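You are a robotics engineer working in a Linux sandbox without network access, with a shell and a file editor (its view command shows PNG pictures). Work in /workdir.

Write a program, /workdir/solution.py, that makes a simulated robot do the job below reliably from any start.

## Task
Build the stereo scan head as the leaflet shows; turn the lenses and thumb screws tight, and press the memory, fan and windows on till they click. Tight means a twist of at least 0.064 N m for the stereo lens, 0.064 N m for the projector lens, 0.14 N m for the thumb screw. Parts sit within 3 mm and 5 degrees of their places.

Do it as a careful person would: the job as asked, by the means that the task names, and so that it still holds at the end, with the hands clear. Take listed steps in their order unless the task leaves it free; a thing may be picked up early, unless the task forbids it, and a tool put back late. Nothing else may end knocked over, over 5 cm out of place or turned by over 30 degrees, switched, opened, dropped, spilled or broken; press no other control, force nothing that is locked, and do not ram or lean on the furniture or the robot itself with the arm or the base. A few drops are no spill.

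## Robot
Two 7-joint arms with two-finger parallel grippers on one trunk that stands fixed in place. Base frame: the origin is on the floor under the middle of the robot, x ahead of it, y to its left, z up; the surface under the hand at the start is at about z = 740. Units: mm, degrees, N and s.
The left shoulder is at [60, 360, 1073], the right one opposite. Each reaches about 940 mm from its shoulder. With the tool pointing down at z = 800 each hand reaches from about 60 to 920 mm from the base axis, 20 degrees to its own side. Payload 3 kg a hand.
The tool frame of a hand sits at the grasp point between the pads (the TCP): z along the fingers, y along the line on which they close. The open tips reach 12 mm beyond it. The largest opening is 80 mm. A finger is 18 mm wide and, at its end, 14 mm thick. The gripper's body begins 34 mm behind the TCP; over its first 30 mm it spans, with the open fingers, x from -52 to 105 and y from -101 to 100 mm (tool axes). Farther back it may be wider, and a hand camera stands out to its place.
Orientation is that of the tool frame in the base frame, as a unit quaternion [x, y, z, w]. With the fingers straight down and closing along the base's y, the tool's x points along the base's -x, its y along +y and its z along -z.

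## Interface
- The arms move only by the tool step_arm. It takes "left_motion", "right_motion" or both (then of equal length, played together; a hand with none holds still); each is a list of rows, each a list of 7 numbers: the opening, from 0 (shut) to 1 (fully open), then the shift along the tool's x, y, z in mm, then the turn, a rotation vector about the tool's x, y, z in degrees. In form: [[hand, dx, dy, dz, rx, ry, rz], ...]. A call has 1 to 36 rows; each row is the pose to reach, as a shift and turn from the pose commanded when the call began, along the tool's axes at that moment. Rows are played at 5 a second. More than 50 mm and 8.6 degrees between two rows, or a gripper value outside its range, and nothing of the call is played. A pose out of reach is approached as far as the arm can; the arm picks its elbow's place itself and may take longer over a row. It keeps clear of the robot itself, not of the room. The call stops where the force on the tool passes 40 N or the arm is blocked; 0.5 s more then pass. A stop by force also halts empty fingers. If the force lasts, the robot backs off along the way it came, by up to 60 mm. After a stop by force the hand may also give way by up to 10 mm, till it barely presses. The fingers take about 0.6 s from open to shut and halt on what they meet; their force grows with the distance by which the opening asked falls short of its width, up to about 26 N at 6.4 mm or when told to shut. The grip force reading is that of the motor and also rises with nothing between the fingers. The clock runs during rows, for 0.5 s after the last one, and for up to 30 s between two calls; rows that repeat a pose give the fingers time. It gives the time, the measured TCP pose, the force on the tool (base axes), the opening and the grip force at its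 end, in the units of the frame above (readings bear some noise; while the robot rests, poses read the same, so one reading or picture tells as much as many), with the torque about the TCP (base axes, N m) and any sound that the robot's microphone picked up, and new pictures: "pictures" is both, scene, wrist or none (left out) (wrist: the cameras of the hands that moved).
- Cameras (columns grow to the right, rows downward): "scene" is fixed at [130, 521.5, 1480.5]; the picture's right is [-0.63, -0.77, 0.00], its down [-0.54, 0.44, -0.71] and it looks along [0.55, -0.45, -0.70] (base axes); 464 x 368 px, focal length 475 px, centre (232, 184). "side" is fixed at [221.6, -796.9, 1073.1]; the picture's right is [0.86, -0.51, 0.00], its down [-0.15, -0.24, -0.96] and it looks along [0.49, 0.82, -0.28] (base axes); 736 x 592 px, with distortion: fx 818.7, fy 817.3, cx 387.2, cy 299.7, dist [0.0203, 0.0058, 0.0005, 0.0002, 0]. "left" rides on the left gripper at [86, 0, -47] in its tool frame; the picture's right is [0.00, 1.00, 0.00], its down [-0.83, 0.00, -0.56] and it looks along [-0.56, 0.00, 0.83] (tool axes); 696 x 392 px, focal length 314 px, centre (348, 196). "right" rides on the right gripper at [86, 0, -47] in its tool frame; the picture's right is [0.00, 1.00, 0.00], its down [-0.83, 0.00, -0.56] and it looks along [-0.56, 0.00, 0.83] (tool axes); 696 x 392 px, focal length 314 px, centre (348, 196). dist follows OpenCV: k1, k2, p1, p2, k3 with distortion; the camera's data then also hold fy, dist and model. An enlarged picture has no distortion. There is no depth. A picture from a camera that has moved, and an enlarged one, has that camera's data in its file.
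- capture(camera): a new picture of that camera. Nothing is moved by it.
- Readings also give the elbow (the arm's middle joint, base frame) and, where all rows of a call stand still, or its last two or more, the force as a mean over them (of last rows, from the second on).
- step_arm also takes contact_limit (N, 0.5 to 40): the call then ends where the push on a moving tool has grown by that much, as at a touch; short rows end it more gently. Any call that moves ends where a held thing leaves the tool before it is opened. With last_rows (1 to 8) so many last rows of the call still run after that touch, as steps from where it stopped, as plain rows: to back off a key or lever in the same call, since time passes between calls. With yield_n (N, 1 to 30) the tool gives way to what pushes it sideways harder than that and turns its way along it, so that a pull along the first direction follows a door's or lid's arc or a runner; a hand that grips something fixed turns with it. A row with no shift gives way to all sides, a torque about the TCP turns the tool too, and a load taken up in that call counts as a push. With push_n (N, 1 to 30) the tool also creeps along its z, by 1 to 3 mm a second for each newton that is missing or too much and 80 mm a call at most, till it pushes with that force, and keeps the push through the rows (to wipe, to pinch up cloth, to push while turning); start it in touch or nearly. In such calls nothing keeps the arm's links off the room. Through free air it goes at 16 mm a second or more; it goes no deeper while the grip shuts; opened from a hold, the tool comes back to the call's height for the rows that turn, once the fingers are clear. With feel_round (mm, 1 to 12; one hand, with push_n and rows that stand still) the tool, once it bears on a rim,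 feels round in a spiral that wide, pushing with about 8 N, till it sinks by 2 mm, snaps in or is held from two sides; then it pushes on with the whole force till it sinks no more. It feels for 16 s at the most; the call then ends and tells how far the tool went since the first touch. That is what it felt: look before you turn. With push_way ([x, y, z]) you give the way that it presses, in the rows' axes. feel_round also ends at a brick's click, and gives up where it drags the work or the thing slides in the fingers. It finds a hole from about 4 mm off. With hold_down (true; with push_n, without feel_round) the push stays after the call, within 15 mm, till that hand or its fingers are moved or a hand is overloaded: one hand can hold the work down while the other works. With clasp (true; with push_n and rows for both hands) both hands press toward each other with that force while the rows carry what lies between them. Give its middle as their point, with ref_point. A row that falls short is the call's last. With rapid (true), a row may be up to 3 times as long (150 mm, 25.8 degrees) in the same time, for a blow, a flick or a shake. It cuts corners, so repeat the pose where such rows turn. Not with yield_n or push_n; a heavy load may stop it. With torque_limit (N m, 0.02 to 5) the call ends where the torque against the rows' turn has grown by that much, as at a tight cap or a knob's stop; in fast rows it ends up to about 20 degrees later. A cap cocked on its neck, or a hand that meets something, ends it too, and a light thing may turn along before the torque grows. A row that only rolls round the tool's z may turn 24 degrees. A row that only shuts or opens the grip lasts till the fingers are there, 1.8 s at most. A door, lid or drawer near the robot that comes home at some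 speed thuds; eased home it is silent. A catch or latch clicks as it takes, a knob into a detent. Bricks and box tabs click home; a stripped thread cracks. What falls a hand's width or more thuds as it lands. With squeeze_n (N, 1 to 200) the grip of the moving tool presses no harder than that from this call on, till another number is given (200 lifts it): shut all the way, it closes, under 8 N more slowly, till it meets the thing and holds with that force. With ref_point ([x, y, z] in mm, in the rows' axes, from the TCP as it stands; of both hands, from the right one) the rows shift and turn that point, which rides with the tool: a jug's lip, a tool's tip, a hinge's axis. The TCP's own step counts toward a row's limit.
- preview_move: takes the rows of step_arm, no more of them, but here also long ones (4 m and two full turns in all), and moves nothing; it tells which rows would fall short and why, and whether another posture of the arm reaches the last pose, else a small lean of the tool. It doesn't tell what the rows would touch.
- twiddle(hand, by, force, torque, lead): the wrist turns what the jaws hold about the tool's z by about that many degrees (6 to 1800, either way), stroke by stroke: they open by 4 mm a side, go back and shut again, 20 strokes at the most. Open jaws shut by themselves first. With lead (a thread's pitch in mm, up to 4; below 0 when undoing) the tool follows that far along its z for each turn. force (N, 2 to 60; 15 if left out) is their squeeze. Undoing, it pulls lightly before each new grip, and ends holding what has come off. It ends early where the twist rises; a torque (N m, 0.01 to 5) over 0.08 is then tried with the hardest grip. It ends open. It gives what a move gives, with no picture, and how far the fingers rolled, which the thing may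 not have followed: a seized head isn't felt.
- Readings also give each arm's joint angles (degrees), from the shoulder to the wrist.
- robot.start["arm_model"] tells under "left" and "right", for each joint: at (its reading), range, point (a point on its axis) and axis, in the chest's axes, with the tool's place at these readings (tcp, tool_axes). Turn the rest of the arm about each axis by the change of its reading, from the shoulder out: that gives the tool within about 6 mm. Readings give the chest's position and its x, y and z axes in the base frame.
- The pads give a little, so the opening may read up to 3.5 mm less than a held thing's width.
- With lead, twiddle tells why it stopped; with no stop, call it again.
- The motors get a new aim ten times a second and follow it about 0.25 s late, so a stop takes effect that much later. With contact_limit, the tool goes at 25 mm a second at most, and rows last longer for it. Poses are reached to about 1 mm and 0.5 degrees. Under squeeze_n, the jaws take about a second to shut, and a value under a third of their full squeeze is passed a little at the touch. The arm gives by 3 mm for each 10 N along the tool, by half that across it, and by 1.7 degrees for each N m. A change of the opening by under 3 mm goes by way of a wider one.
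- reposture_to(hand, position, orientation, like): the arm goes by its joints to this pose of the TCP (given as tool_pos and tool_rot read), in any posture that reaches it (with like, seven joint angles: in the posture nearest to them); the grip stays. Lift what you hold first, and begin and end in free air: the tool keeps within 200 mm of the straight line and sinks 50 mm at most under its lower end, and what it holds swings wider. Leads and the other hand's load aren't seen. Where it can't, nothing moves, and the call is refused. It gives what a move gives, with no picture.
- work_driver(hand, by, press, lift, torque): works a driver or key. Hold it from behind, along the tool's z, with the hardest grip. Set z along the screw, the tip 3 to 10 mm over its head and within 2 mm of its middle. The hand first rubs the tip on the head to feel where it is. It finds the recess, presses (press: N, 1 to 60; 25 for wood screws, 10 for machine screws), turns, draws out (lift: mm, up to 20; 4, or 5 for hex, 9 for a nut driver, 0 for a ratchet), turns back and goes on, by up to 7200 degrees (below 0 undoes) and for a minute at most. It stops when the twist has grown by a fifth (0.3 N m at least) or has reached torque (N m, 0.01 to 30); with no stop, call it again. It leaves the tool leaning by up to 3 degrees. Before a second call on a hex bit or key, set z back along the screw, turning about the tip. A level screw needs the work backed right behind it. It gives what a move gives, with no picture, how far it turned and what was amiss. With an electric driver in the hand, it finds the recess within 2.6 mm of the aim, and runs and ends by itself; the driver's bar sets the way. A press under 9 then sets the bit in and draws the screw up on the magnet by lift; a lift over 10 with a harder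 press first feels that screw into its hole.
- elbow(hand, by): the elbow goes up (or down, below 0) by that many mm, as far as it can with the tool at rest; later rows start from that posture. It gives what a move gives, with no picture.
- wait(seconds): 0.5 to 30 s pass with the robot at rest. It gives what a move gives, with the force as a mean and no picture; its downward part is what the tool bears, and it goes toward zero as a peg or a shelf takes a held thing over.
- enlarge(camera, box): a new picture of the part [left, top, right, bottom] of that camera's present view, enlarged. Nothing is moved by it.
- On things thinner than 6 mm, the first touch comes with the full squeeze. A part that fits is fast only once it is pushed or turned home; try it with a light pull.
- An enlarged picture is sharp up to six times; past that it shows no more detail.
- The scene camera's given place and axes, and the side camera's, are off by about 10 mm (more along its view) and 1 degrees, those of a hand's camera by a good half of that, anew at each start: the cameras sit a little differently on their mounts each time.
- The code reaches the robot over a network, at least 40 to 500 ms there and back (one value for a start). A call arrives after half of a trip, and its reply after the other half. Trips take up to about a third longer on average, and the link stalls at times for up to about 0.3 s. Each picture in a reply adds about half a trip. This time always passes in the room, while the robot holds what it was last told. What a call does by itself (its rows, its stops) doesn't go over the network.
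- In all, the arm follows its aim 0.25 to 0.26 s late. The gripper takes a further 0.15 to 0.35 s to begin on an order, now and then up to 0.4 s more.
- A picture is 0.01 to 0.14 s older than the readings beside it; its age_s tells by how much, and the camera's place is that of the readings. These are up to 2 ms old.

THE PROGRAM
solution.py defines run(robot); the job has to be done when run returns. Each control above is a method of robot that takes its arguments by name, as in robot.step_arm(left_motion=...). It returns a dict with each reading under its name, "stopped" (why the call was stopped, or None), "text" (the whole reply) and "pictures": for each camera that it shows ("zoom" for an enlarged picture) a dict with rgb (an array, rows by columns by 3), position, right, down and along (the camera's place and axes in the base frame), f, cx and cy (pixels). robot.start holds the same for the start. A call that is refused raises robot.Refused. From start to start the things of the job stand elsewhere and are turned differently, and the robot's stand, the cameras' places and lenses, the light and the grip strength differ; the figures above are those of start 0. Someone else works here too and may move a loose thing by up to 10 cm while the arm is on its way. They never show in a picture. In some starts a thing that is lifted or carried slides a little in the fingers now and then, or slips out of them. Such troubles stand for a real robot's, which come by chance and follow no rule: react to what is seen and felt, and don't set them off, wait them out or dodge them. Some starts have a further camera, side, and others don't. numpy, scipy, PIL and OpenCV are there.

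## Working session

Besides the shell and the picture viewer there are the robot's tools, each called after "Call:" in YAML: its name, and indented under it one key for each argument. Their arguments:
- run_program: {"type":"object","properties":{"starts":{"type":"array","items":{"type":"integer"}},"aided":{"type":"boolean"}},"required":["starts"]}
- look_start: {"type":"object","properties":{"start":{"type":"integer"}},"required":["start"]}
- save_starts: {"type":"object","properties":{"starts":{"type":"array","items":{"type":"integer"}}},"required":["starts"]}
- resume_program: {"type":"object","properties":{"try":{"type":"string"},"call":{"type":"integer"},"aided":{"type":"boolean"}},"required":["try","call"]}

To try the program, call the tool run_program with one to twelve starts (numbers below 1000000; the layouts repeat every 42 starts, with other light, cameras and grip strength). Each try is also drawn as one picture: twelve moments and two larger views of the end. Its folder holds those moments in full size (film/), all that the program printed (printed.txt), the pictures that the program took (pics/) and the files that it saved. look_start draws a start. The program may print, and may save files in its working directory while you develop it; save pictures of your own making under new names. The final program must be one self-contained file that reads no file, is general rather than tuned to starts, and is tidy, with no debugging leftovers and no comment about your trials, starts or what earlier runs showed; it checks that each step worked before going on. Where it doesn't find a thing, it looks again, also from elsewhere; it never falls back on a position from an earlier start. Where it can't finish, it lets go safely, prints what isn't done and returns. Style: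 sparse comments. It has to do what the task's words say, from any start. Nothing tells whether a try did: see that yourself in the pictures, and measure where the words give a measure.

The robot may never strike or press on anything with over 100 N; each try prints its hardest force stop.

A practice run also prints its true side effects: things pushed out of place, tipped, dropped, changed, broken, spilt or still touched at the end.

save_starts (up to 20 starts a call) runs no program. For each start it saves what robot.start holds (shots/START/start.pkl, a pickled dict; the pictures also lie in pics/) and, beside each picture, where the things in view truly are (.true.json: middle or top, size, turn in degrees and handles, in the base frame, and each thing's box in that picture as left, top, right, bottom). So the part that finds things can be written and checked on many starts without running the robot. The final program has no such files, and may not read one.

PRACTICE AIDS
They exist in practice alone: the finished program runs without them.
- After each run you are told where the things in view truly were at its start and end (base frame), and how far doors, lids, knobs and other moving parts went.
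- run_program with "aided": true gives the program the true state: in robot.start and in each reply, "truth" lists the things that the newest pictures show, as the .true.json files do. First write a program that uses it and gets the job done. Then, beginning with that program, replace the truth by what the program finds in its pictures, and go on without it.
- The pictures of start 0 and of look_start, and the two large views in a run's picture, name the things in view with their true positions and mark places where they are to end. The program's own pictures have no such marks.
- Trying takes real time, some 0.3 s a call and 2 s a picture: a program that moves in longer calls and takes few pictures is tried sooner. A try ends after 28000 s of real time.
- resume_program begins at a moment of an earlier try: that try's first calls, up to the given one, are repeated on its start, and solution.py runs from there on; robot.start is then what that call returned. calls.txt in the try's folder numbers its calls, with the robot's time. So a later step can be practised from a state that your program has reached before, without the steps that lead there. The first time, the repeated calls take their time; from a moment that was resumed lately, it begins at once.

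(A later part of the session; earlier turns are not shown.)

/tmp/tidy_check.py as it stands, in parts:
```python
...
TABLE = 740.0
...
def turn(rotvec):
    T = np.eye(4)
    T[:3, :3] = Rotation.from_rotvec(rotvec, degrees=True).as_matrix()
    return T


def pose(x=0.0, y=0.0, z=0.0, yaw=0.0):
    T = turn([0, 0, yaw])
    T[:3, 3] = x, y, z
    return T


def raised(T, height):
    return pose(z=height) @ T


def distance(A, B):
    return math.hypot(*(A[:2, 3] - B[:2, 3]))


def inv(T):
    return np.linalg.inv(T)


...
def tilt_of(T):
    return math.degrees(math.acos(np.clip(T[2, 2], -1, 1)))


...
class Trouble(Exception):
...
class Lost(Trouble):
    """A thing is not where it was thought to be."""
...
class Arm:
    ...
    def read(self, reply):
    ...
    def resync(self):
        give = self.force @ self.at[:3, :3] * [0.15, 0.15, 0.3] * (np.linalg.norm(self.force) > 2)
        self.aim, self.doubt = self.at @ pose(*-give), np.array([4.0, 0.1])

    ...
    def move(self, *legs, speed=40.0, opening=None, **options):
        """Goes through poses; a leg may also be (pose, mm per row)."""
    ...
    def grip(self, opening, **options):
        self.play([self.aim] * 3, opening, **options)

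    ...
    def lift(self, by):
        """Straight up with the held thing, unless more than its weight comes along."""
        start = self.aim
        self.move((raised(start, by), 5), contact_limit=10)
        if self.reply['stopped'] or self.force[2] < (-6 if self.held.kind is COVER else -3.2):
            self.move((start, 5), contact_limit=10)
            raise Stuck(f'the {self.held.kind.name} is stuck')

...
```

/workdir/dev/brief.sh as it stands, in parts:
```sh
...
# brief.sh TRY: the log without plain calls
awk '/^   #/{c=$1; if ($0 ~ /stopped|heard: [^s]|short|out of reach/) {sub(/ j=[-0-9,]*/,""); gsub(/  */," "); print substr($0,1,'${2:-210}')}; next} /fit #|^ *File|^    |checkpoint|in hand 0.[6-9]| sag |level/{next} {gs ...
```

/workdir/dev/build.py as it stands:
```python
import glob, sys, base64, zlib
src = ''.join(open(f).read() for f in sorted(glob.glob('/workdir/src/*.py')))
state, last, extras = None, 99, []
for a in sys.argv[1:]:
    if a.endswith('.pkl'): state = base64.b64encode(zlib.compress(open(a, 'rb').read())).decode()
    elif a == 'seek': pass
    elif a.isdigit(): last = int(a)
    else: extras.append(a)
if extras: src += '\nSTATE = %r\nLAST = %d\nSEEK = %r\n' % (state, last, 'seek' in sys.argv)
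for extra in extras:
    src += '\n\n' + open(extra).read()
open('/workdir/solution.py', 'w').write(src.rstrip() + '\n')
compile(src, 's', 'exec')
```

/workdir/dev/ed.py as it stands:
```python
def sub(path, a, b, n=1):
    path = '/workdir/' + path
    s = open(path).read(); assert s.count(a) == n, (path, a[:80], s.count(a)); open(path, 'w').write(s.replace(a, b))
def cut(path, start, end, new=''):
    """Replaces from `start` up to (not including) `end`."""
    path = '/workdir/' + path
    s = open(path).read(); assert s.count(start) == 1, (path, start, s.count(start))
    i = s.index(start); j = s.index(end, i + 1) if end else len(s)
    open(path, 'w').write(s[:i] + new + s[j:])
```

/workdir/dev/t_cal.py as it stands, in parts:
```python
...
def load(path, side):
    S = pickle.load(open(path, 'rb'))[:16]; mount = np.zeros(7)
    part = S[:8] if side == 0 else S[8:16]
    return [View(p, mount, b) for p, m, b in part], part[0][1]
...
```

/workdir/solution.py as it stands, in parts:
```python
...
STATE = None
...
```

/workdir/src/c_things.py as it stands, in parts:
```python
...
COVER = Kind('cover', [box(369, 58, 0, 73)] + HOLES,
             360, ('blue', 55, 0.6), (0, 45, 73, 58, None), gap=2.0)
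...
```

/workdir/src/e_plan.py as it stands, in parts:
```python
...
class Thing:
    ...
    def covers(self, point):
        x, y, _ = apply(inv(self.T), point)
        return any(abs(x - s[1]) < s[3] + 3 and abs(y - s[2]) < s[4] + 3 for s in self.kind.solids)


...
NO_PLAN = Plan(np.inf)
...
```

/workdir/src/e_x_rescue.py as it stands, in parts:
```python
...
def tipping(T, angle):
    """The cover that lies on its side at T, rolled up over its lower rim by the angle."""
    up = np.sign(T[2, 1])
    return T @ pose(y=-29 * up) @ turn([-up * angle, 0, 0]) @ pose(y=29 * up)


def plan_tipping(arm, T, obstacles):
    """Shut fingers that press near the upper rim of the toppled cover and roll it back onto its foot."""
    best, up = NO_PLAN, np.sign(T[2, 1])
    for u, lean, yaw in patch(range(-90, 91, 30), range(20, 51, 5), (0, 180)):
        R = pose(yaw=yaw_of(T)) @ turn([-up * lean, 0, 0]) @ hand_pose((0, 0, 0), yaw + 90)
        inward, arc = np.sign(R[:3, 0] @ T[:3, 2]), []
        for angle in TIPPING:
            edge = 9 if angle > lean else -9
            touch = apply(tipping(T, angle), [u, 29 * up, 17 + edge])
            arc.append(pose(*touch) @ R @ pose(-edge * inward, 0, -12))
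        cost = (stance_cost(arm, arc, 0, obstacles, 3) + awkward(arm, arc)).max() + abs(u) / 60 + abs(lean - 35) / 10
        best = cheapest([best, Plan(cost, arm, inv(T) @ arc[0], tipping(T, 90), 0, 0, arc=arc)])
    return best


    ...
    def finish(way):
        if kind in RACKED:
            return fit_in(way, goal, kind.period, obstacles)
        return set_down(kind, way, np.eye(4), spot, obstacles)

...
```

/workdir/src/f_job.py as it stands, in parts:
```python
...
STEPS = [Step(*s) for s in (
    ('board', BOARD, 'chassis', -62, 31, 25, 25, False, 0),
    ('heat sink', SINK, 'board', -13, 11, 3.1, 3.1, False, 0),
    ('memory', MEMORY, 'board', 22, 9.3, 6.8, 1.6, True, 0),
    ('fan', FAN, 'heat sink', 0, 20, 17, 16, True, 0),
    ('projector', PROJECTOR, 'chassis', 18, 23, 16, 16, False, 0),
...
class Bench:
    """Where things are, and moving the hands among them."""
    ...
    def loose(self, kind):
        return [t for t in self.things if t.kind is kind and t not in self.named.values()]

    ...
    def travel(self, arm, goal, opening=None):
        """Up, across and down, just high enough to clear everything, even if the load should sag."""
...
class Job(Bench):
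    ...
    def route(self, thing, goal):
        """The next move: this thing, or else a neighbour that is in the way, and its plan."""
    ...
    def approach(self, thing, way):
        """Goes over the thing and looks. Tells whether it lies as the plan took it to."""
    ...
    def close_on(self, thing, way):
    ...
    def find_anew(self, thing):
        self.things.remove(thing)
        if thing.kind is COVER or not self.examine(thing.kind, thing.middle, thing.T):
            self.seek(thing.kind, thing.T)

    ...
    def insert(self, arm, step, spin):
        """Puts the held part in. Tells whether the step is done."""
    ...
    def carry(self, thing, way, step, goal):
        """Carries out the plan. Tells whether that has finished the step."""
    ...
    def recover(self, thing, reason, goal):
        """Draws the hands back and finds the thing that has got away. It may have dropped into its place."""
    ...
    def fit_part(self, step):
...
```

```bash
cd /workdir && cat > dev/e_topple.py <<'EOF'
def experiment(job):
    step, = [s for s in STEPS if s.name == 'cover']
    goal = job.named['chassis'].T @ pose(0, 0, 16)
    if not STATE:
        for _ in range(8):
            try:
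                cover, = job.loose(COVER)
                t, way = job.route(cover, goal)
                if not job.approach(cover, way): continue
                if distance(way.goal, goal) < 1:
                    job.close_on(cover, way); way.arm.lift(25); break
                job.carry(cover, way, step, goal)
            except Lost as e: job.recover(cover, e, goal)
        arm = way.arm
        S = pose(462, 0, TABLE + 1, -90); G = inv(arm.hold)
        job.travel(arm, raised(S, 30) @ G)
        arm.move((S @ G, 5), contact_limit=6)
        arm.move(*[(S @ pose(y=29) @ turn([-a, 0, 0]) @ pose(y=-29) @ G, 5) for a in range(6, 49, 6)], contact_limit=10)
        arm.held = None; arm.grip(80); arm.move((arm.aim @ pose(z=-25), 5), (raised(arm.aim @ pose(z=-25), 70), 10))
        cover.T = S @ pose(y=60)
        job.find_anew(cover)
    cover, = job.loose(COVER); print('tilt', round(tilt_of(cover.T)))
    job.fit_part(step); job.finish(); print('done')
STATIONS = STATIONS[[0]]
_tip = Job.tip_up
TIPS = []
def _once(self, *a):
    TIPS.append(1)
    if len(TIPS) > 2: raise Trouble('tips')
    _tip(self, *a)
Job.tip_up = _once
Bench.vacant = lambda self, T: 400 < T[0, 3] < 960 and not any(t.covers(T[:3, 3]) for t in self.things)
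EOF
python3 dev/build.py dev/x_run.py dev/e_topple.py
python3 - <<'EOF'
import json,glob
for s in range(42):
    f=glob.glob(f'/workdir/shots/{s}/**/*scene.true.json',recursive=True)
    if not f: continue
    d=json.load(open(f[0]))
    t=d if isinstance(d,list) else d.get('things',d)
    ch=[x for x in t if 'chassis' in x['name']]
    near=[(x['name'],x['middle']) for x in t if 'middle' in x and x['middle'][0]<600 and abs(x['middle'][1])<215]
    print(s, ch[0].get('middle') if ch else None, len(near))
EOF
```

```text
0 None 0
1 None 0
2 None 0
3 None 0
4 None 0
5 None 0
6 None 0
7 None 0
8 None 0
9 None 0
10 None 0
11 None 0
12 None 0
13 None 0
14 None 0
15 None 0
16 None 0
17 None 0
18 None 0
19 None 0
```

```bash
cd /workdir && python3 - <<'EOF'
import glob,pickle,re,numpy as np
seen={}
for d in sorted(glob.glob('runs/04[0-5]_start*')+glob.glob('runs/03[6-8]_start*')):
    s=int(d.split('start')[1]); cks=sorted(glob.glob(d+'/ck_*.pkl'))
    if not cks or s%42 in seen: continue
    try: S=pickle.load(open(cks[0],'rb'))
    except Exception as e: continue
    th=[(n,t['T']) for n,t in S['things']]
    ch=[T for n,T in th if n=='CHASSIS'][0]
    near=[n for n,T in th if T[0,3]<605 and abs(T[1,3])<215]
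    seen[s%42]=(round(ch[0,3]),near)
for k in sorted(seen): 
    if not seen[k][1]: print(k,seen[k])
EOF
```

```text
7 (668, [])
8 (674, [])
15 (708, [])
18 (652, [])
40 (658, [])
```

Call:
run_program:
  starts: [99,92,91]

```text
start 99: the program ran to its end; ended at 283 s after 103 calls; force stops 0; side effects: sc cover on the floor; picture: runs/049_start99/film.png
truly, at the start (base frame, mm): scanner chassis middle [708.0, -12.0, 782.0], turned -86.0 degrees; processor board middle [682.0, 278.0, 746.0], turned -111.0 degrees; copper heat sink middle [558.0, 230.0, 750.0], turned -74.0 degrees; camera module middle [576.0, -226.0, 756.0], turned -115.0 degrees; camera module middle [552.0, -333.0, 756.0], turned -81.0 degrees; pattern projector middle [570.0, -412.0, 755.0], turned -61.0 degrees; stripe slide middle [598.0, -342.0, 748.0], turned -91.0 degrees; texture camera middle [712.0, -328.0, 768.0], turned -127.0 degrees; drying cartridge middle [772.0, -302.0, 755.0], turned -89.0 degrees; scanner cover middle [859.0, -30.0, 776.0], turned -84.0 degrees; cooling fan middle [609.0, 289.0, 746.0], turned -71.0 degrees; memory module middle [811.0, 246.0, 770.0], turned -89.0 degrees; stereo lens middle [616.0, -138.0, 757.0], turned -77.0 degrees; stereo lens middle [650.0, -335.0, 757.0], turned -78.0 degrees; projector lens middle [710.0, -249.0, 757.0], turned -70.0 degrees; thumb screw middle [809.0, 322.0, 758.0], turned -89.0 degrees
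truly, at the end (base frame, mm): scanner chassis middle [708.0, -12.0, 782.0], turned -86.0 degrees; processor board middle [682.0, 278.0, 746.0], turned -111.0 degrees; copper heat sink middle [558.0, 230.0, 750.0], turned -74.0 degrees; camera module middle [576.0, -226.0, 756.0], turned -115.0 degrees; camera module middle [552.0, -333.0, 756.0], turned -81.0 degrees; pattern projector middle [570.0, -412.0, 755.0], turned -61.0 degrees; stripe slide middle [598.0, -342.0, 748.0], turned -91.0 degrees; texture camera middle [712.0, -328.0, 768.0], turned -127.0 degrees; drying cartridge middle [772.0, -302.0, 755.0], turned -89.0 degrees; scanner cover middle [313.0, 34.0, 36.0], turned -72.0 degrees; cooling fan middle [609.0, 289.0, 746.0], turned -71.0 degrees; memory module middle [811.0, 246.0, 770.0], turned -89.0 degrees; stereo lens middle [616.0, -138.0, 757.0], turned -77.0 degrees; stereo lens middle [650.0, -335.0, 757.0], turned -78.0 degrees; projector lens middle [710.0, -249.0, 757.0], turned -70.0 degrees; thumb screw middle [809.0, 322.0, 758.0], turned -89.0 degrees
tilt 90
1 Trouble('the cover is nowhere to be seen')

start 92: the program ran to its end; ended at 247 s after 97 calls; force stops 0; side effects: sc cover on the floor; picture: runs/049_start92/film.png
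truly, at the start (base frame, mm): scanner chassis middle [674.0, 17.0, 782.0], turned -105.0 degrees; processor board middle [689.0, 299.0, 746.0], turned -108.0 degrees; copper heat sink middle [548.0, 235.0, 750.0], turned -116.0 degrees; camera module middle [689.0, -211.0, 756.0], turned -95.0 degrees; camera module middle [584.0, -315.0, 756.0], turned -94.0 degrees; pattern projector middle [603.0, -419.0, 755.0], turned -106.0 degrees; stripe slide middle [670.0, -424.0, 748.0], turned -106.0 degrees; texture camera middle [785.0, -288.0, 768.0], turned -106.0 degrees; drying cartridge middle [800.0, -366.0, 755.0], turned -100.0 degrees; scanner cover middle [860.0, 42.0, 776.0], turned -83.0 degrees; cooling fan middle [525.0, 337.0, 746.0], turned -84.0 degrees; memory module middle [871.0, 282.0, 770.0], turned -69.0 degrees; stereo lens middle [666.0, -265.0, 757.0], turned -109.0 degrees; stereo lens middle [669.0, -345.0, 757.0], turned -100.0 degrees; projector lens middle [750.0, -219.0, 757.0], turned -108.0 degrees; thumb screw middle [844.0, 353.0, 758.0], turned -69.0 degrees
truly, at the end (base frame, mm): scanner chassis middle [674.0, 17.0, 782.0], turned -105.0 degrees; processor board middle [689.0, 299.0, 746.0], turned -108.0 degrees; copper heat sink middle [548.0, 235.0, 750.0], turned -116.0 degrees; camera module middle [689.0, -211.0, 756.0], turned -95.0 degrees; camera module middle [584.0, -315.0, 756.0], turned -94.0 degrees; pattern projector middle [603.0, -419.0, 755.0], turned -106.0 degrees; stripe slide middle [670.0, -424.0, 748.0], turned -106.0 degrees; texture camera middle [785.0, -288.0, 768.0], turned -106.0 degrees; drying cartridge middle [800.0, -366.0, 755.0], turned -100.0 degrees; scanner cover middle [189.0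, -290.0, 36.0], turned -150.0 degrees; cooling fan middle [525.0, 337.0, 746.0], turned -84.0 degrees; memory module middle [871.0, 282.0, 770.0], turned -69.0 degrees; stereo lens middle [666.0, -265.0, 757.0], turned -109.0 degrees; stereo lens middle [669.0, -345.0, 757.0], turned -100.0 degrees; projector lens middle [750.0, -219.0, 757.0], turned -108.0 degrees; thumb screw middle [844.0, 353.0, 758.0], turned -69.0 degrees
tilt 90
1 Trouble('the cover is nowhere to be seen')

start 91: the program ran to its end; ended at 123 s after 60 calls; force stops 0; side effects: none; picture: runs/049_start91/film.png
truly, at the start (base frame, mm): scanner chassis middle [668.0, -10.0, 782.0], turned -80.0 degrees; processor board middle [724.0, 240.0, 746.0], turned -92.0 degrees; copper heat sink middle [520.0, 247.0, 750.0], turned -96.0 degrees; camera module middle [557.0, -244.0, 756.0], turned -64.0 degrees; camera module middle [570.0, -310.0, 756.0], turned -56.0 degrees; pattern projector middle [619.0, -425.0, 755.0], turned -55.0 degrees; stripe slide middle [769.0, -293.0, 748.0], turned -56.0 degrees; texture camera middle [725.0, -315.0, 768.0], turned -97.0 degrees; drying cartridge middle [709.0, -430.0, 755.0], turned -102.0 degrees; scanner cover middle [812.0, -57.0, 776.0], turned -84.0 degrees; cooling fan middle [597.0, 234.0, 746.0], turned -102.0 degrees; memory module middle [861.0, 171.0, 770.0], turned -86.0 degrees; stereo lens middle [650.0, -243.0, 757.0], turned -103.0 degrees; stereo lens middle [647.0, -298.0, 757.0], turned -63.0 degrees; projector lens middle [729.0, -249.0, 757.0], turned -84.0 degrees; thumb screw middle [856.0, 246.0, 758.0], turned -86.0 degrees
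truly, at the end (base frame, mm): scanner chassis middle [668.0, -10.0, 782.0], turned -80.0 degrees; processor board middle [724.0, 240.0, 746.0], turned -92.0 degrees; copper heat sink middle [520.0, 247.0, 750.0], turned -96.0 degrees; camera module middle [557.0, -244.0, 756.0], turned -64.0 degrees; camera module middle [570.0, -310.0, 756.0], turned -56.0 degrees; pattern projector middle [619.0, -425.0, 755.0], turned -55.0 degrees; stripe slide middle [769.0, -293.0, 748.0], turned -56.0 degrees; texture camera middle [725.0, -315.0, 768.0], turned -97.0 degrees; drying cartridge middle [709.0, -430.0, 755.0], turned -102.0 degrees; scanner cover middle [873.0, -67.0, 769.0], turned -88.0 degrees; cooling fan middle [597.0, 234.0, 746.0], turned -102.0 degrees; memory module middle [861.0, 171.0, 770.0], turned -86.0 degrees; stereo lens middle [650.0, -243.0, 757.0], turned -103.0 degrees; stereo lens middle [647.0, -298.0, 757.0], turned -63.0 degrees; projector lens middle [729.0, -249.0, 757.0], turned -84.0 degrees; thumb screw middle [856.0, 246.0, 758.0], turned -86.0 degrees
1 Lost('the cover has left the fingers')
```

```bash
cd /workdir && for s in 99 92; do grep -v ' fit #' runs/049_start$s/log.txt | sed -n '/spot cover/,$p' | head -40 | cut -c1-230; echo; done; grep -v ' fit #' runs/049_start91/log.txt | sed -n '/checkpoint survey/,$p' | head -36| cut -c1-230; tail -3 runs/049_start91/calls.txt
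```

```text
   spot cover 0.78 [481.35  -0.34 769.  ] 90.00
   #68 step_arm l 20  t=184 j=2,-13,4,142,2,50,-50 p=[ 509.9  308.8 1018.9] F=[ 0.   0.3 -0.4] M=0.000 g=0 w=80.1 
   #69 step_arm l 9  t=186 j=-11,-18,2,145,1,53,-10 p=[ 480.8  427.  1028.1] F=[-0.1 -0.2 -0.4] M=0.010 g=0 w=80.1 
   #70 step_arm r 22  t=191 j=38,46,-3,71,2,63,31 p=[672.2  77.1 926.7] F=[ 0.3 -0.3  0.6] M=-0.010 g=0 w=80.0 
   #72 step_arm r 8  t=194 j=27,31,-5,97,3,52,17 p=[ 682.5 -102.2  924.6] F=[ 0.  -0.2  0.1] M=0.020 g=0 w=80.0 
relocate 0.63 [0.1  0.23] 0.04
== checkpoint route call 73
cover / cover relay left 0.25 [  0.   -43.99   8.49] (array([  0.27, -35.  ,   0.  ]), -179.5592751326468) 0 0 None
   #74 step_arm r 11  t=198 j=11,-19,-20,145,-8,54,-3 p=[ 478.7 -431.5 1028.8] F=[-0.2  0.1 -0.3] M=-0.020 g=0 w=80.0 
   #75 step_arm l 23  t=204 j=19,-10,17,143,-35,26,-87 p=[ 487.5   63.2 1029.2] F=[0.2 0.5 1. ] M=0.000 g=28 w=0.0 
   #76 step_arm l 15  t=208 j=23,20,17,130,-89,26,-60 p=[490.5   1.  858. ] F=[-0.2 -0.1  0. ] M=0.020 g=28 w=0.0 
   still there 0.91 0.26
   #78 step_arm l 9 {'contact_limit': 5} t=211 j=25,26,16,128,-97,27,-52 p=[488.2  -1.2 816.2] F=[-0.2 -0.9  0.5] M=0.000 g=28 w=0.0 
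   #79 step_arm l 6 {'push_n': 12} t=213 j=25,27,16,127,-98,27,-52 p=[488.3  -1.  813.2] F=[-1.3  2.  10.4] M=-0.030 g=27 w=0.0 
   #80 step_arm l 6 {'push_n': 13.0} t=215 j=25,26,16,128,-98,28,-51 p=[479.9  -1.2 813.4] F=[ 2.2  1.7 11.9] M=-0.010 g=28 w=0.0 
   tipped 0 [ 0.26 -0.85 -0.1 ]
   #81 step_arm l 6 {'push_n': 11.0} t=217 j=26,26,16,130,-98,28,-50 p=[468.2  -1.8 811.7] F=[0.1 1.4 9.7] M=0.020 g=28 w=0.0 
   tipped 10 [-1.32 -1.37 -0.53]
   #82 step_arm l 6 {'push_n': 9.0} t=219 j=26,26,17,131,-98,29,-48 p=[457.9  -1.8 808.8] F=[-1.2  0.5  6.3] M=0.010 g=27 w=0.0 
   tipped 20 [-1.87 -1.3  -0.42]
   #83 step_arm l 6 {'push_n': 7.0} t=221 j=27,26,17,132,-99,29,-46 p=[448.1  -1.8 804.3] F=[-1.9  1.2  4.8] M=-0.020 g=28 w=0.0 
   tipped 30 [-1.63 -1.22 -1.51]
   #84 step_arm l 6 {'push_n': 5.0} t=223 j=27,26,17,132,-100,30,-44 p=[437.9  -1.7 798.1] F=[-2.1  0.9  2.6] M=-0.020 g=28 w=0.0 
   tipped 40 [-1.47 -1.04 -3.77]
   #85 step_arm l 6 {'push_n': 3.0} t=225 j=28,26,17,133,-101,31,-43 p=[428.8  -1.6 792. ] F=[0.  0.4 0.4] M=-0.020 g=28 w=0.0 
   tipped 50 [-1.06 -0.87 -4.18]
   #86 step_arm l 6 {'push_n': 2} t=227 j=28,27,18,133,-102,32,-41 p=[421.7  -1.6 783.6] F=[-0.4  1.   0.6] M=0.000 g=28 w=0.0 heard: thud
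   tipped 60 [ 0.22 -0.8  -5.34]
   #87 step_arm l 14  t=231 j=28,14,21,141,-89,30,-50 p=[395.2  -2.2 853.5] F=[ 0.4 -0.8  0. ] M=0.020 g=28 w=0.0 
== checkpoint seek call 87
   #88 step_arm l 24  t=236 j=9,-23,-10,153,-5,45,-24 p=[ 468.   366.7 1012.4] F=[ 0.5 -0.2  0.5] M=0.000 g=28 w=0.0 
   #89 step_arm l 6  t=238 j=2,-19,-11,145,-4,54,-6 p=[ 478.   429.5 1031.6] F=[-0.1  0.6 -0.6] M=-0.010 g=27 w=0.0 
   #90 step_arm r 17  t=243 j=30,1,20,131,6,49,76 p=[381.7  39.5 986.5] F=[0.6 0.5 0.1] M=0.020 g=0 w=80.0 
   #92 step_arm r 20  t=248 j=24,-4,12,135,-4,51,-51 p=[453.3 -80.9 987.9] F=[-0.2 -0.9  0.5] M=-0.010 g=0 w=80.0 
   #94 step_arm r 20  t=253 j=26,14,16,115,-6,46,-165 p=[522.1  38.4 987.8] F=[0.  0.3 0.6] M=0.000 g=0 w=80.0 
   spot cover 0 [452.35  -0.56 740.  ] 0.00
   sighting cover 0.08 0.02 [342.11 -65.84 831.65] 43.74 0.68
   picture s095 rejected
   #96 step_arm r 20  t=265 j=4,-17,3,145,2,51,-49 p=[ 490.8 -309.1 1021.6] F=[ 0.2 -0.1 -0.4] M=0.000 g=0 w=80.0 
   #97 step_arm r 9  t=268 j=-10,-18,0,145,0,53,-10 p=[ 480.5 -429.8 1030.6] F=[0.  0.2 0.1] M=0.010 g=0 w=80.0 

   spot cover 0.71 [473.87   0.84 769.  ] 90.00
   #66 step_arm l 12  t=163 j=24,-21,-33,144,-14,54,1 p=[ 481.8  430.8 1028.6] F=[ 0.3 -0.7 -0.7] M=0.010 g=0 w=79.9 
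   #67 step_arm r 23  t=169 j=41,51,-5,63,4,67,51 p=[669.2 110.8 925.3] F=[-0.2  0.1  0.9] M=0.010 g=0 w=79.8 
   #69 step_arm r 8  t=171 j=35,25,-7,107,4,48,40 p=[621.  -62.4 923.8] F=[-0.4  0.  -0.2] M=0.010 g=0 w=79.8 
relocate 0.63 [-0.03  0.17] 0.01
== checkpoint route call 70
cover / cover relay right 0.25 [  0.   -43.99   8.49] (array([ -0.08, -35.  ,   0.  ]), 179.87685398331186) 0 0 None
   #71 step_arm r 23  t=177 j=35,11,2,133,-54,21,-54 p=[510.2 -12.  924.4] F=[ 0.5 -0.7  0.1] M=0.000 g=30 w=0.0 
   #72 step_arm r 12  t=180 j=41,19,-1,131,-85,22,-60 p=[482.1   1.3 858.3] F=[-0.2  0.3 -0.4] M=-0.020 g=31 w=0.0 
   still there 0.92 0.02
   #74 step_arm r 9 {'contact_limit': 5} t=184 j=42,26,-2,128,-93,21,-51 p=[482.6   1.9 814.9] F=[ 0.2 -0.3  0.4] M=-0.030 g=30 w=0.0 
   #75 step_arm r 6 {'push_n': 12} t=186 j=42,26,-2,128,-94,22,-50 p=[483.3   2.5 813.1] F=[ 0.9 -1.1 11.3] M=0.020 g=31 w=0.0 
   #76 step_arm r 6 {'push_n': 13.0} t=187 j=42,25,-1,129,-94,22,-49 p=[473.2   2.4 812.7] F=[ 0.8 -0.1 13.4] M=-0.040 g=31 w=0.0 
   tipped 0 [ 1.03  1.55 -0.8 ]
   #77 step_arm r 6 {'push_n': 11.0} t=189 j=43,25,-1,130,-95,23,-48 p=[462.2   2.7 810.3] F=[-2.5  0.6  8.5] M=-0.010 g=30 w=0.0 
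   tipped 10 [ 0.16  1.83 -1.93]
   #78 step_arm r 6 {'push_n': 9.0} t=191 j=44,25,-1,131,-96,23,-46 p=[450.9   2.3 805.5] F=[-1.6 -0.8  4.9] M=0.010 g=30 w=0.0 
   tipped 20 [-1.39  1.41 -3.72]
   #79 step_arm r 6 {'push_n': 7.0} t=193 j=44,25,-0,132,-97,24,-44 p=[442.    2.  800.1] F=[-1.9 -0.5  2.8] M=0.000 g=30 w=0.0 
   tipped 30 [-0.25  1.09 -5.71]
   #80 step_arm r 6 {'push_n': 5.0} t=195 j=45,25,0,132,-98,24,-42 p=[431.8   1.9 792.8] F=[-3.4 -1.5  2.2] M=0.010 g=31 w=0.0 
   tipped 40 [-0.1   0.97 -9.07]
   #81 step_arm r 6 {'push_n': 3.0} t=197 j=45,26,0,133,-100,25,-39 p=[424.5   1.8 786. ] F=[-0.2  0.2  0. ] M=-0.010 g=30 w=0.0 heard: thud
   tipped 50 [  2.11   0.85 -10.18]
   #82 step_arm r 6 {'push_n': 2} t=199 j=46,27,1,132,-101,26,-37 p=[418.5   2.3 775.6] F=[-0.2  0.1 -0.3] M=-0.010 g=30 w=0.0 heard: thud
   tipped 60 [  4.49   1.33 -13.34]
   #83 step_arm r 14  t=202 j=46,14,3,140,-89,26,-49 p=[394.    2.8 845.2] F=[ 0.5 -0.4 -0.5] M=0.010 g=31 w=0.0 
== checkpoint seek call 83
   #84 step_arm r 25  t=208 j=22,-24,-24,152,-13,45,-18 p=[ 468.3 -366.8 1009.2] F=[-0.7  0.2 -0.2] M=-0.020 g=30 w=0.0 
   #85 step_arm r 6  t=210 j=16,-20,-24,144,-10,54,-2 p=[ 481.2 -430.  1029. ] F=[-0.1 -0.5  0. ] M=0.000 g=30 w=0.0 
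   #86 step_arm l 18  t=214 j=43,0,7,132,6,50,76 p=[376.  -39.3 986.7] F=[ 0.2  0.1 -1.2] M=0.000 g=0 w=79.9 
   #88 step_arm l 20  t=219 j=37,-4,0,136,-5,51,-50 p=[444.8  81.1 987.7] F=[ 0.3  0.3 -0.6] M=-0.010 g=0 w=79.9 
   #90 step_arm l 20  t=224 j=39,12,2,117,-2,46,-167 p=[513.3 -38.  988.6] F=[ 0.8  0.1 -0.7] M=0.020 g=0 w=79.9 
   spot cover 0 [444.87   0.91 740.  ] 0.00
   sighting cover 0.11 0.08 [566.98  96.43 836.86] 33.06 0.50
   picture s091 rejected
   #92 step_arm l 10  t=236 j=28,21,-9,104,2,50,-161 p=[680.5 139.1 988.3] F=[ 0.7  0.3 -0.9] M=0.010 g=0 w=79.9 
   #94 step_arm l 20  t=241 j=37,3,-20,127,-3,54,-40 p=[559.8 208.8 987.5] F=[-0.1 -0.9  0. ] M=0.020 g=0 w=79.9 
   #96 step_arm l 20  t=246 j=51,11,-23,118,12,53,81 p=[560.3  70.7 987.8] F=[0.7 0.5 0.2] M=-0.030 g=0 w=79.9 
   spot cover 0 [444.87   0.91 740.  ] 0.00

== checkpoint survey call 36
   #37 step_arm r 24  t=85 j=23,64,-7,51,24,61,-86 p=[811.3 -58.1 854.7] F=[-0.2  0.5  0. ] M=0.010 g=0 w=73.9 
   #39 step_arm r 10 {'contact_limit': 8} t=88 j=22,69,-6,49,24,58,-87 p=[811.9 -59.9 810. ] F=[-0.8 -0.2 -0.1] M=-0.020 g=0 w=73.9 
   #40 step_arm r 4  t=90 j=22,69,-6,49,24,58,-87 p=[811.9 -59.9 810. ] F=[0.8 0.4 0.5] M=0.020 g=0 w=73.9 
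   #41 step_arm r 4  t=91 j=22,69,-6,49,24,59,-87 p=[811.6 -58.3 810.4] F=[-0.2  0.  -0.6] M=-0.030 g=0 w=73.9 
   #42 step_arm r 4  t=92 j=22,69,-6,49,24,59,-87 p=[811.6 -58.3 810.4] F=[ 0.3  0.  -0.2] M=0.020 g=0 w=73.9 
   #43 step_arm r 4  t=94 j=22,69,-6,48,24,59,-87 p=[812.2 -58.3 810.9] F=[ 0.  -0.8  0.3] M=0.010 g=0 w=73.9 
   #44 step_arm r 4  t=95 j=22,69,-6,49,24,58,-87 p=[811.3 -59.2 810.7] F=[-0.1 -0.1  0.6] M=0.010 g=0 w=73.9 
   #45 step_arm r 3  t=97 j=22,69,-6,49,24,59,-87 p=[811.4 -59.2 810.9] F=[ 0.  -0.6  0.2] M=0.100 g=31 w=58.1 
   in hand 0.91
   #47 step_arm r 7 {'contact_limit': 10} t=100 j=24,66,-9,50,26,60,-88 p=[811.5 -59.4 834.6] F=[-0.8  0.2 -3. ] M=0.000 g=32 w=58.1 
   #48 step_arm r 6  t=102 j=24,58,-9,65,27,55,-91 p=[792.2 -78.6 840.3] F=[-0.8 -0.1 -3.4] M=0.000 g=32 w=58.1 
   sag -0.04 0.87
   #50 step_arm r 8 {'contact_limit': 4} t=104 j=24,60,-8,64,27,53,-92 p=[792.5 -78.8 815.4] F=[-0.3  0.1 -4. ] M=-0.010 g=32 w=58.1 
   #51 step_arm r 10 {'push_n': 3} t=107 j=24,61,-8,64,27,53,-92 p=[792.1 -79.2 810.9] F=[ 0.5  0.  -2. ] M=-0.030 g=32 w=58.1 
   #52 step_arm r 4 {'push_n': 1} t=108 j=24,61,-8,64,27,53,-92 p=[792.1 -79.1 811. ] F=[-1.2 -1.  -2.4] M=0.020 g=32 w=58.1 
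   #53 step_arm r 3  t=110 j=24,61,-8,64,27,53,-92 p=[792.3 -79.1 811.3] F=[0.4 0.2 0.4] M=0.020 g=0 w=69.1 
   #54 step_arm r 6  t=112 j=24,57,-8,66,26,55,-91 p=[790.7 -78.8 846.1] F=[ 0.  -0.8  0.3] M=0.010 g=0 w=69.1 
   #55 step_arm r 5  t=114 j=30,61,-16,55,15,65,-80 p=[792.5 -78.  855.6] F=[0.3 0.2 0.5] M=0.000 g=0 w=72.2 
   #57 step_arm r 10 {'contact_limit': 8} t=117 j=29,66,-14,54,15,62,-80 p=[791.8 -77.  811.1] F=[0.  0.6 0.7] M=0.030 g=0 w=72.2 
   #58 step_arm r 3  t=118 j=29,66,-14,54,15,62,-80 p=[791.7 -77.  811.1] F=[ 0.4 -0.6  0.6] M=-0.080 g=32 w=57.8 
   #59 step_arm r 7 {'contact_limit': 10} t=120 j=29,63,-14,55,15,63,-80 p=[791.6 -77.3 836. ] F=[-0.5  0.2 -3.8] M=-0.020 g=33 w=57.8 
   #60 step_arm r 27  t=123 j=35,46,-18,73,14,63,-79 p=[747.8 -66.6 933.3] F=[-0.6  1.3  0.2] M=0.010 g=25 w=0.0 stopped in row 8 (right hand): the held thing left the tool; the commanded pose is now the measured one
Traceback (most recent call last):
  File "solution.py", line 2497, in run
    if 'experiment' in globals(): return experiment(job)
                                         ~~~~~~~~~~^^^^^
  File "solution.py", line 2521, in experiment
    job.travel(arm, raised(S, 30) @ G)
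    ~~~~~~~~~~^^^^^^^^^^^^^^^^^^^^^^^^
  File "solution.py", line 1736, in travel
    if arm.move((path[0], 25), *path[1:], (goal, 20), speed=22 if arm.held else 40, opening=opening):
       ~~~~~~~~^^^^^^^^^^^^^^^^^^^^^^^^^^^^^^^^^^^^^^^^^^^^^^^^^^^^^^^^^^^^^^^^^^^^^^^^^^^^^^^^^^^^^
  File "solution.py", line 1074, in move
    if not self.play(path[:n], opening, **options):
           ~~~~~~~~~^^^^^^^^^^^^^^^^^^^^^^^^^^^^^^
58 118.5 s step_arm
59 120.5 s step_arm
60 123.0 s step_arm
```

View /workdir/runs/049_start99/film.png

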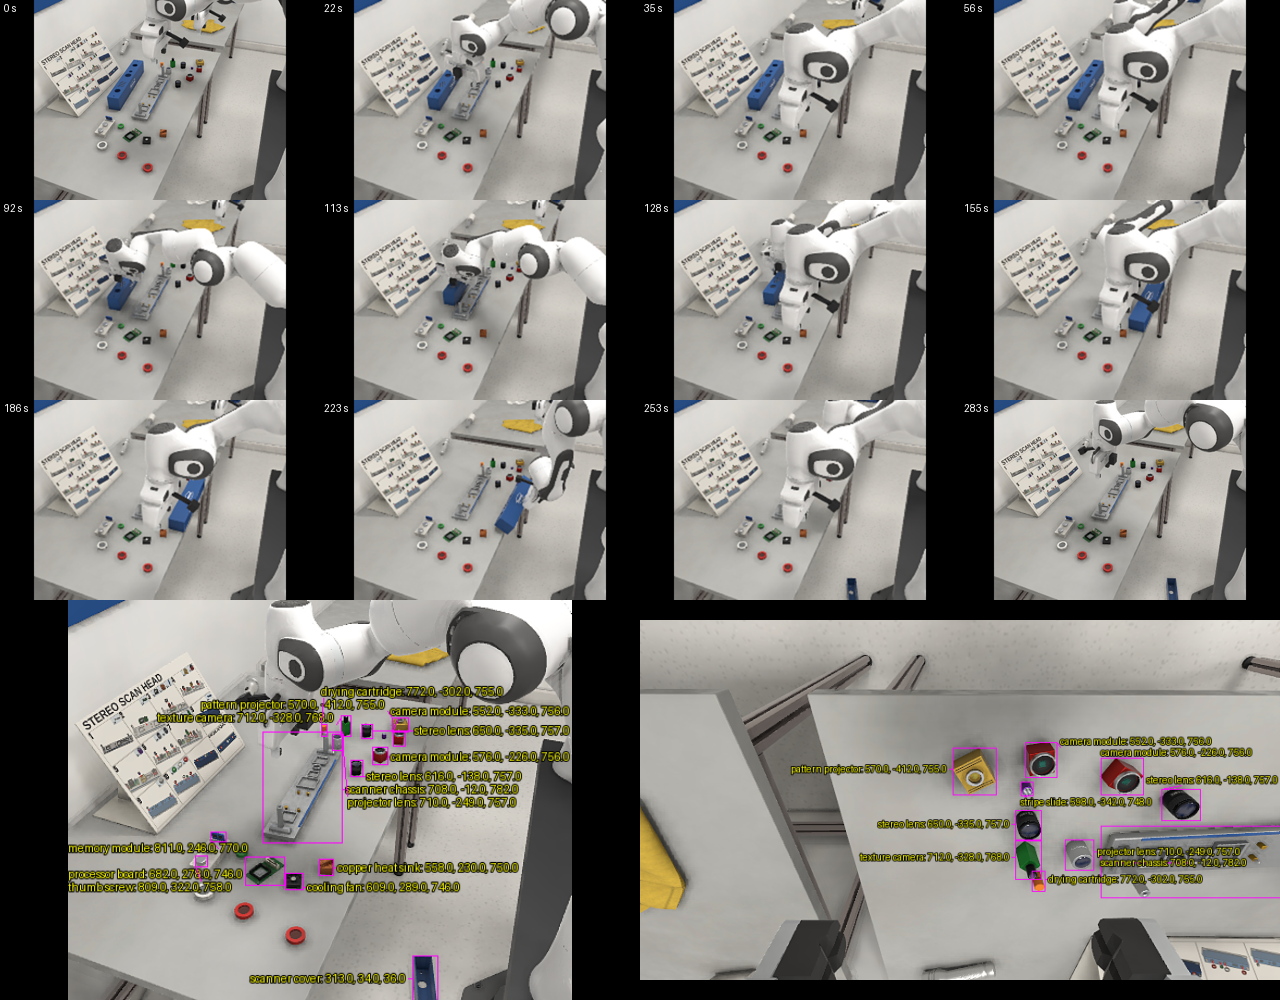

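View /workdir/runs/049_start91/film.png

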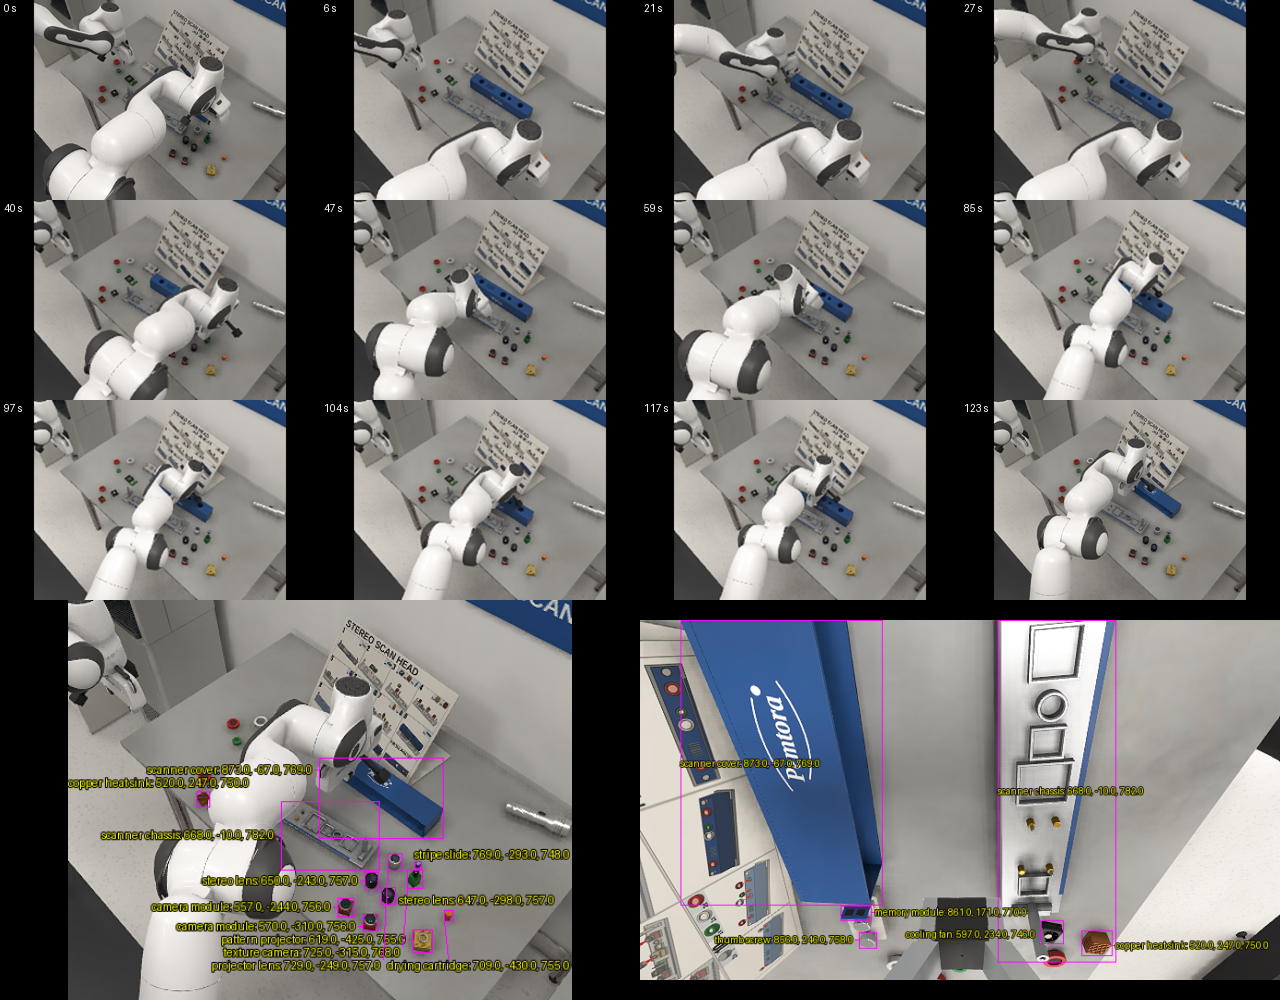

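```bash
cd /workdir && python3 - <<'EOF'
import sys; sys.path.insert(0,'dev')
from ed import sub
sub('src/e_x_rescue.py', """    best, up = NO_PLAN, np.sign(T[2, 1])
    for u, lean""", """    best, up = NO_PLAN, np.sign(T[2, 1])
    if tipping(T, 90)[0, 3] < 510:
        return best
    for u, lean""")
sub('dev/e_topple.py', """    cover, = job.loose(COVER); print""", """    else:
        for arm in job.arms: arm.read(SPY.start); arm.resync(); arm.opening = arm.width
        job.recover(job.loose(COVER)[0], Lost(''), goal)
    cover, = job.loose(COVER); print""")
EOF
python3 dev/build.py dev/x_run.py dev/e_topple.py runs/049_start91/ck_036.pkl
```

```text
(no output)
```

Call:
resume_program:
  try: "049_start91"
  call: 60

```text
start 91: the program ran to its end; ended at 251 s after 53 calls; force stops 0; side effects: none; picture: runs/050_start91/film.png
truly, at the start (base frame, mm): scanner chassis middle [668.0, -10.0, 782.0], turned -80.0 degrees; processor board middle [724.0, 240.0, 746.0], turned -92.0 degrees; copper heat sink middle [520.0, 247.0, 750.0], turned -96.0 degrees; camera module middle [557.0, -244.0, 756.0], turned -64.0 degrees; camera module middle [570.0, -310.0, 756.0], turned -56.0 degrees; pattern projector middle [619.0, -425.0, 755.0], turned -55.0 degrees; stripe slide middle [769.0, -293.0, 748.0], turned -56.0 degrees; texture camera middle [725.0, -315.0, 768.0], turned -97.0 degrees; drying cartridge middle [709.0, -430.0, 755.0], turned -102.0 degrees; scanner cover middle [812.0, -57.0, 776.0], turned -84.0 degrees; cooling fan middle [597.0, 234.0, 746.0], turned -102.0 degrees; memory module middle [861.0, 171.0, 770.0], turned -86.0 degrees; stereo lens middle [650.0, -243.0, 757.0], turned -103.0 degrees;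 stereo lens middle [647.0, -298.0, 757.0], turned -63.0 degrees; projector lens middle [729.0, -249.0, 757.0], turned -84.0 degrees; thumb screw middle [856.0, 246.0, 758.0], turned -86.0 degrees
truly, at the end (base frame, mm): scanner chassis middle [668.0, -10.0, 782.0], turned -80.0 degrees; processor board middle [724.0, 240.0, 746.0], turned -92.0 degrees; copper heat sink middle [520.0, 247.0, 750.0], turned -96.0 degrees; camera module middle [557.0, -244.0, 756.0], turned -64.0 degrees; camera module middle [570.0, -310.0, 756.0], turned -56.0 degrees; pattern projector middle [619.0, -425.0, 755.0], turned -55.0 degrees; stripe slide middle [769.0, -293.0, 748.0], turned -56.0 degrees; texture camera middle [725.0, -315.0, 768.0], turned -97.0 degrees; drying cartridge middle [709.0, -430.0, 755.0], turned -102.0 degrees; scanner cover middle [865.0, -66.0, 769.0], turned -89.0 degrees; cooling fan middle [597.0, 234.0, 746.0], turned -102.0 degrees; memory module middle [861.0, 171.0, 770.0], turned -86.0 degrees; stereo lens middle [650.0, -243.0, 757.0], turned -103.0 degrees; stereo lens middle [647.0, -298.0, 757.0], turned -63.0 degrees; projector lens middle [729.0, -249.0, 757.0], turned -84.0 degrees; thumb screw middle [856.0, 246.0, 758.0], turned -86.0 degrees
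tilt 90
1 Trouble('tips')
```

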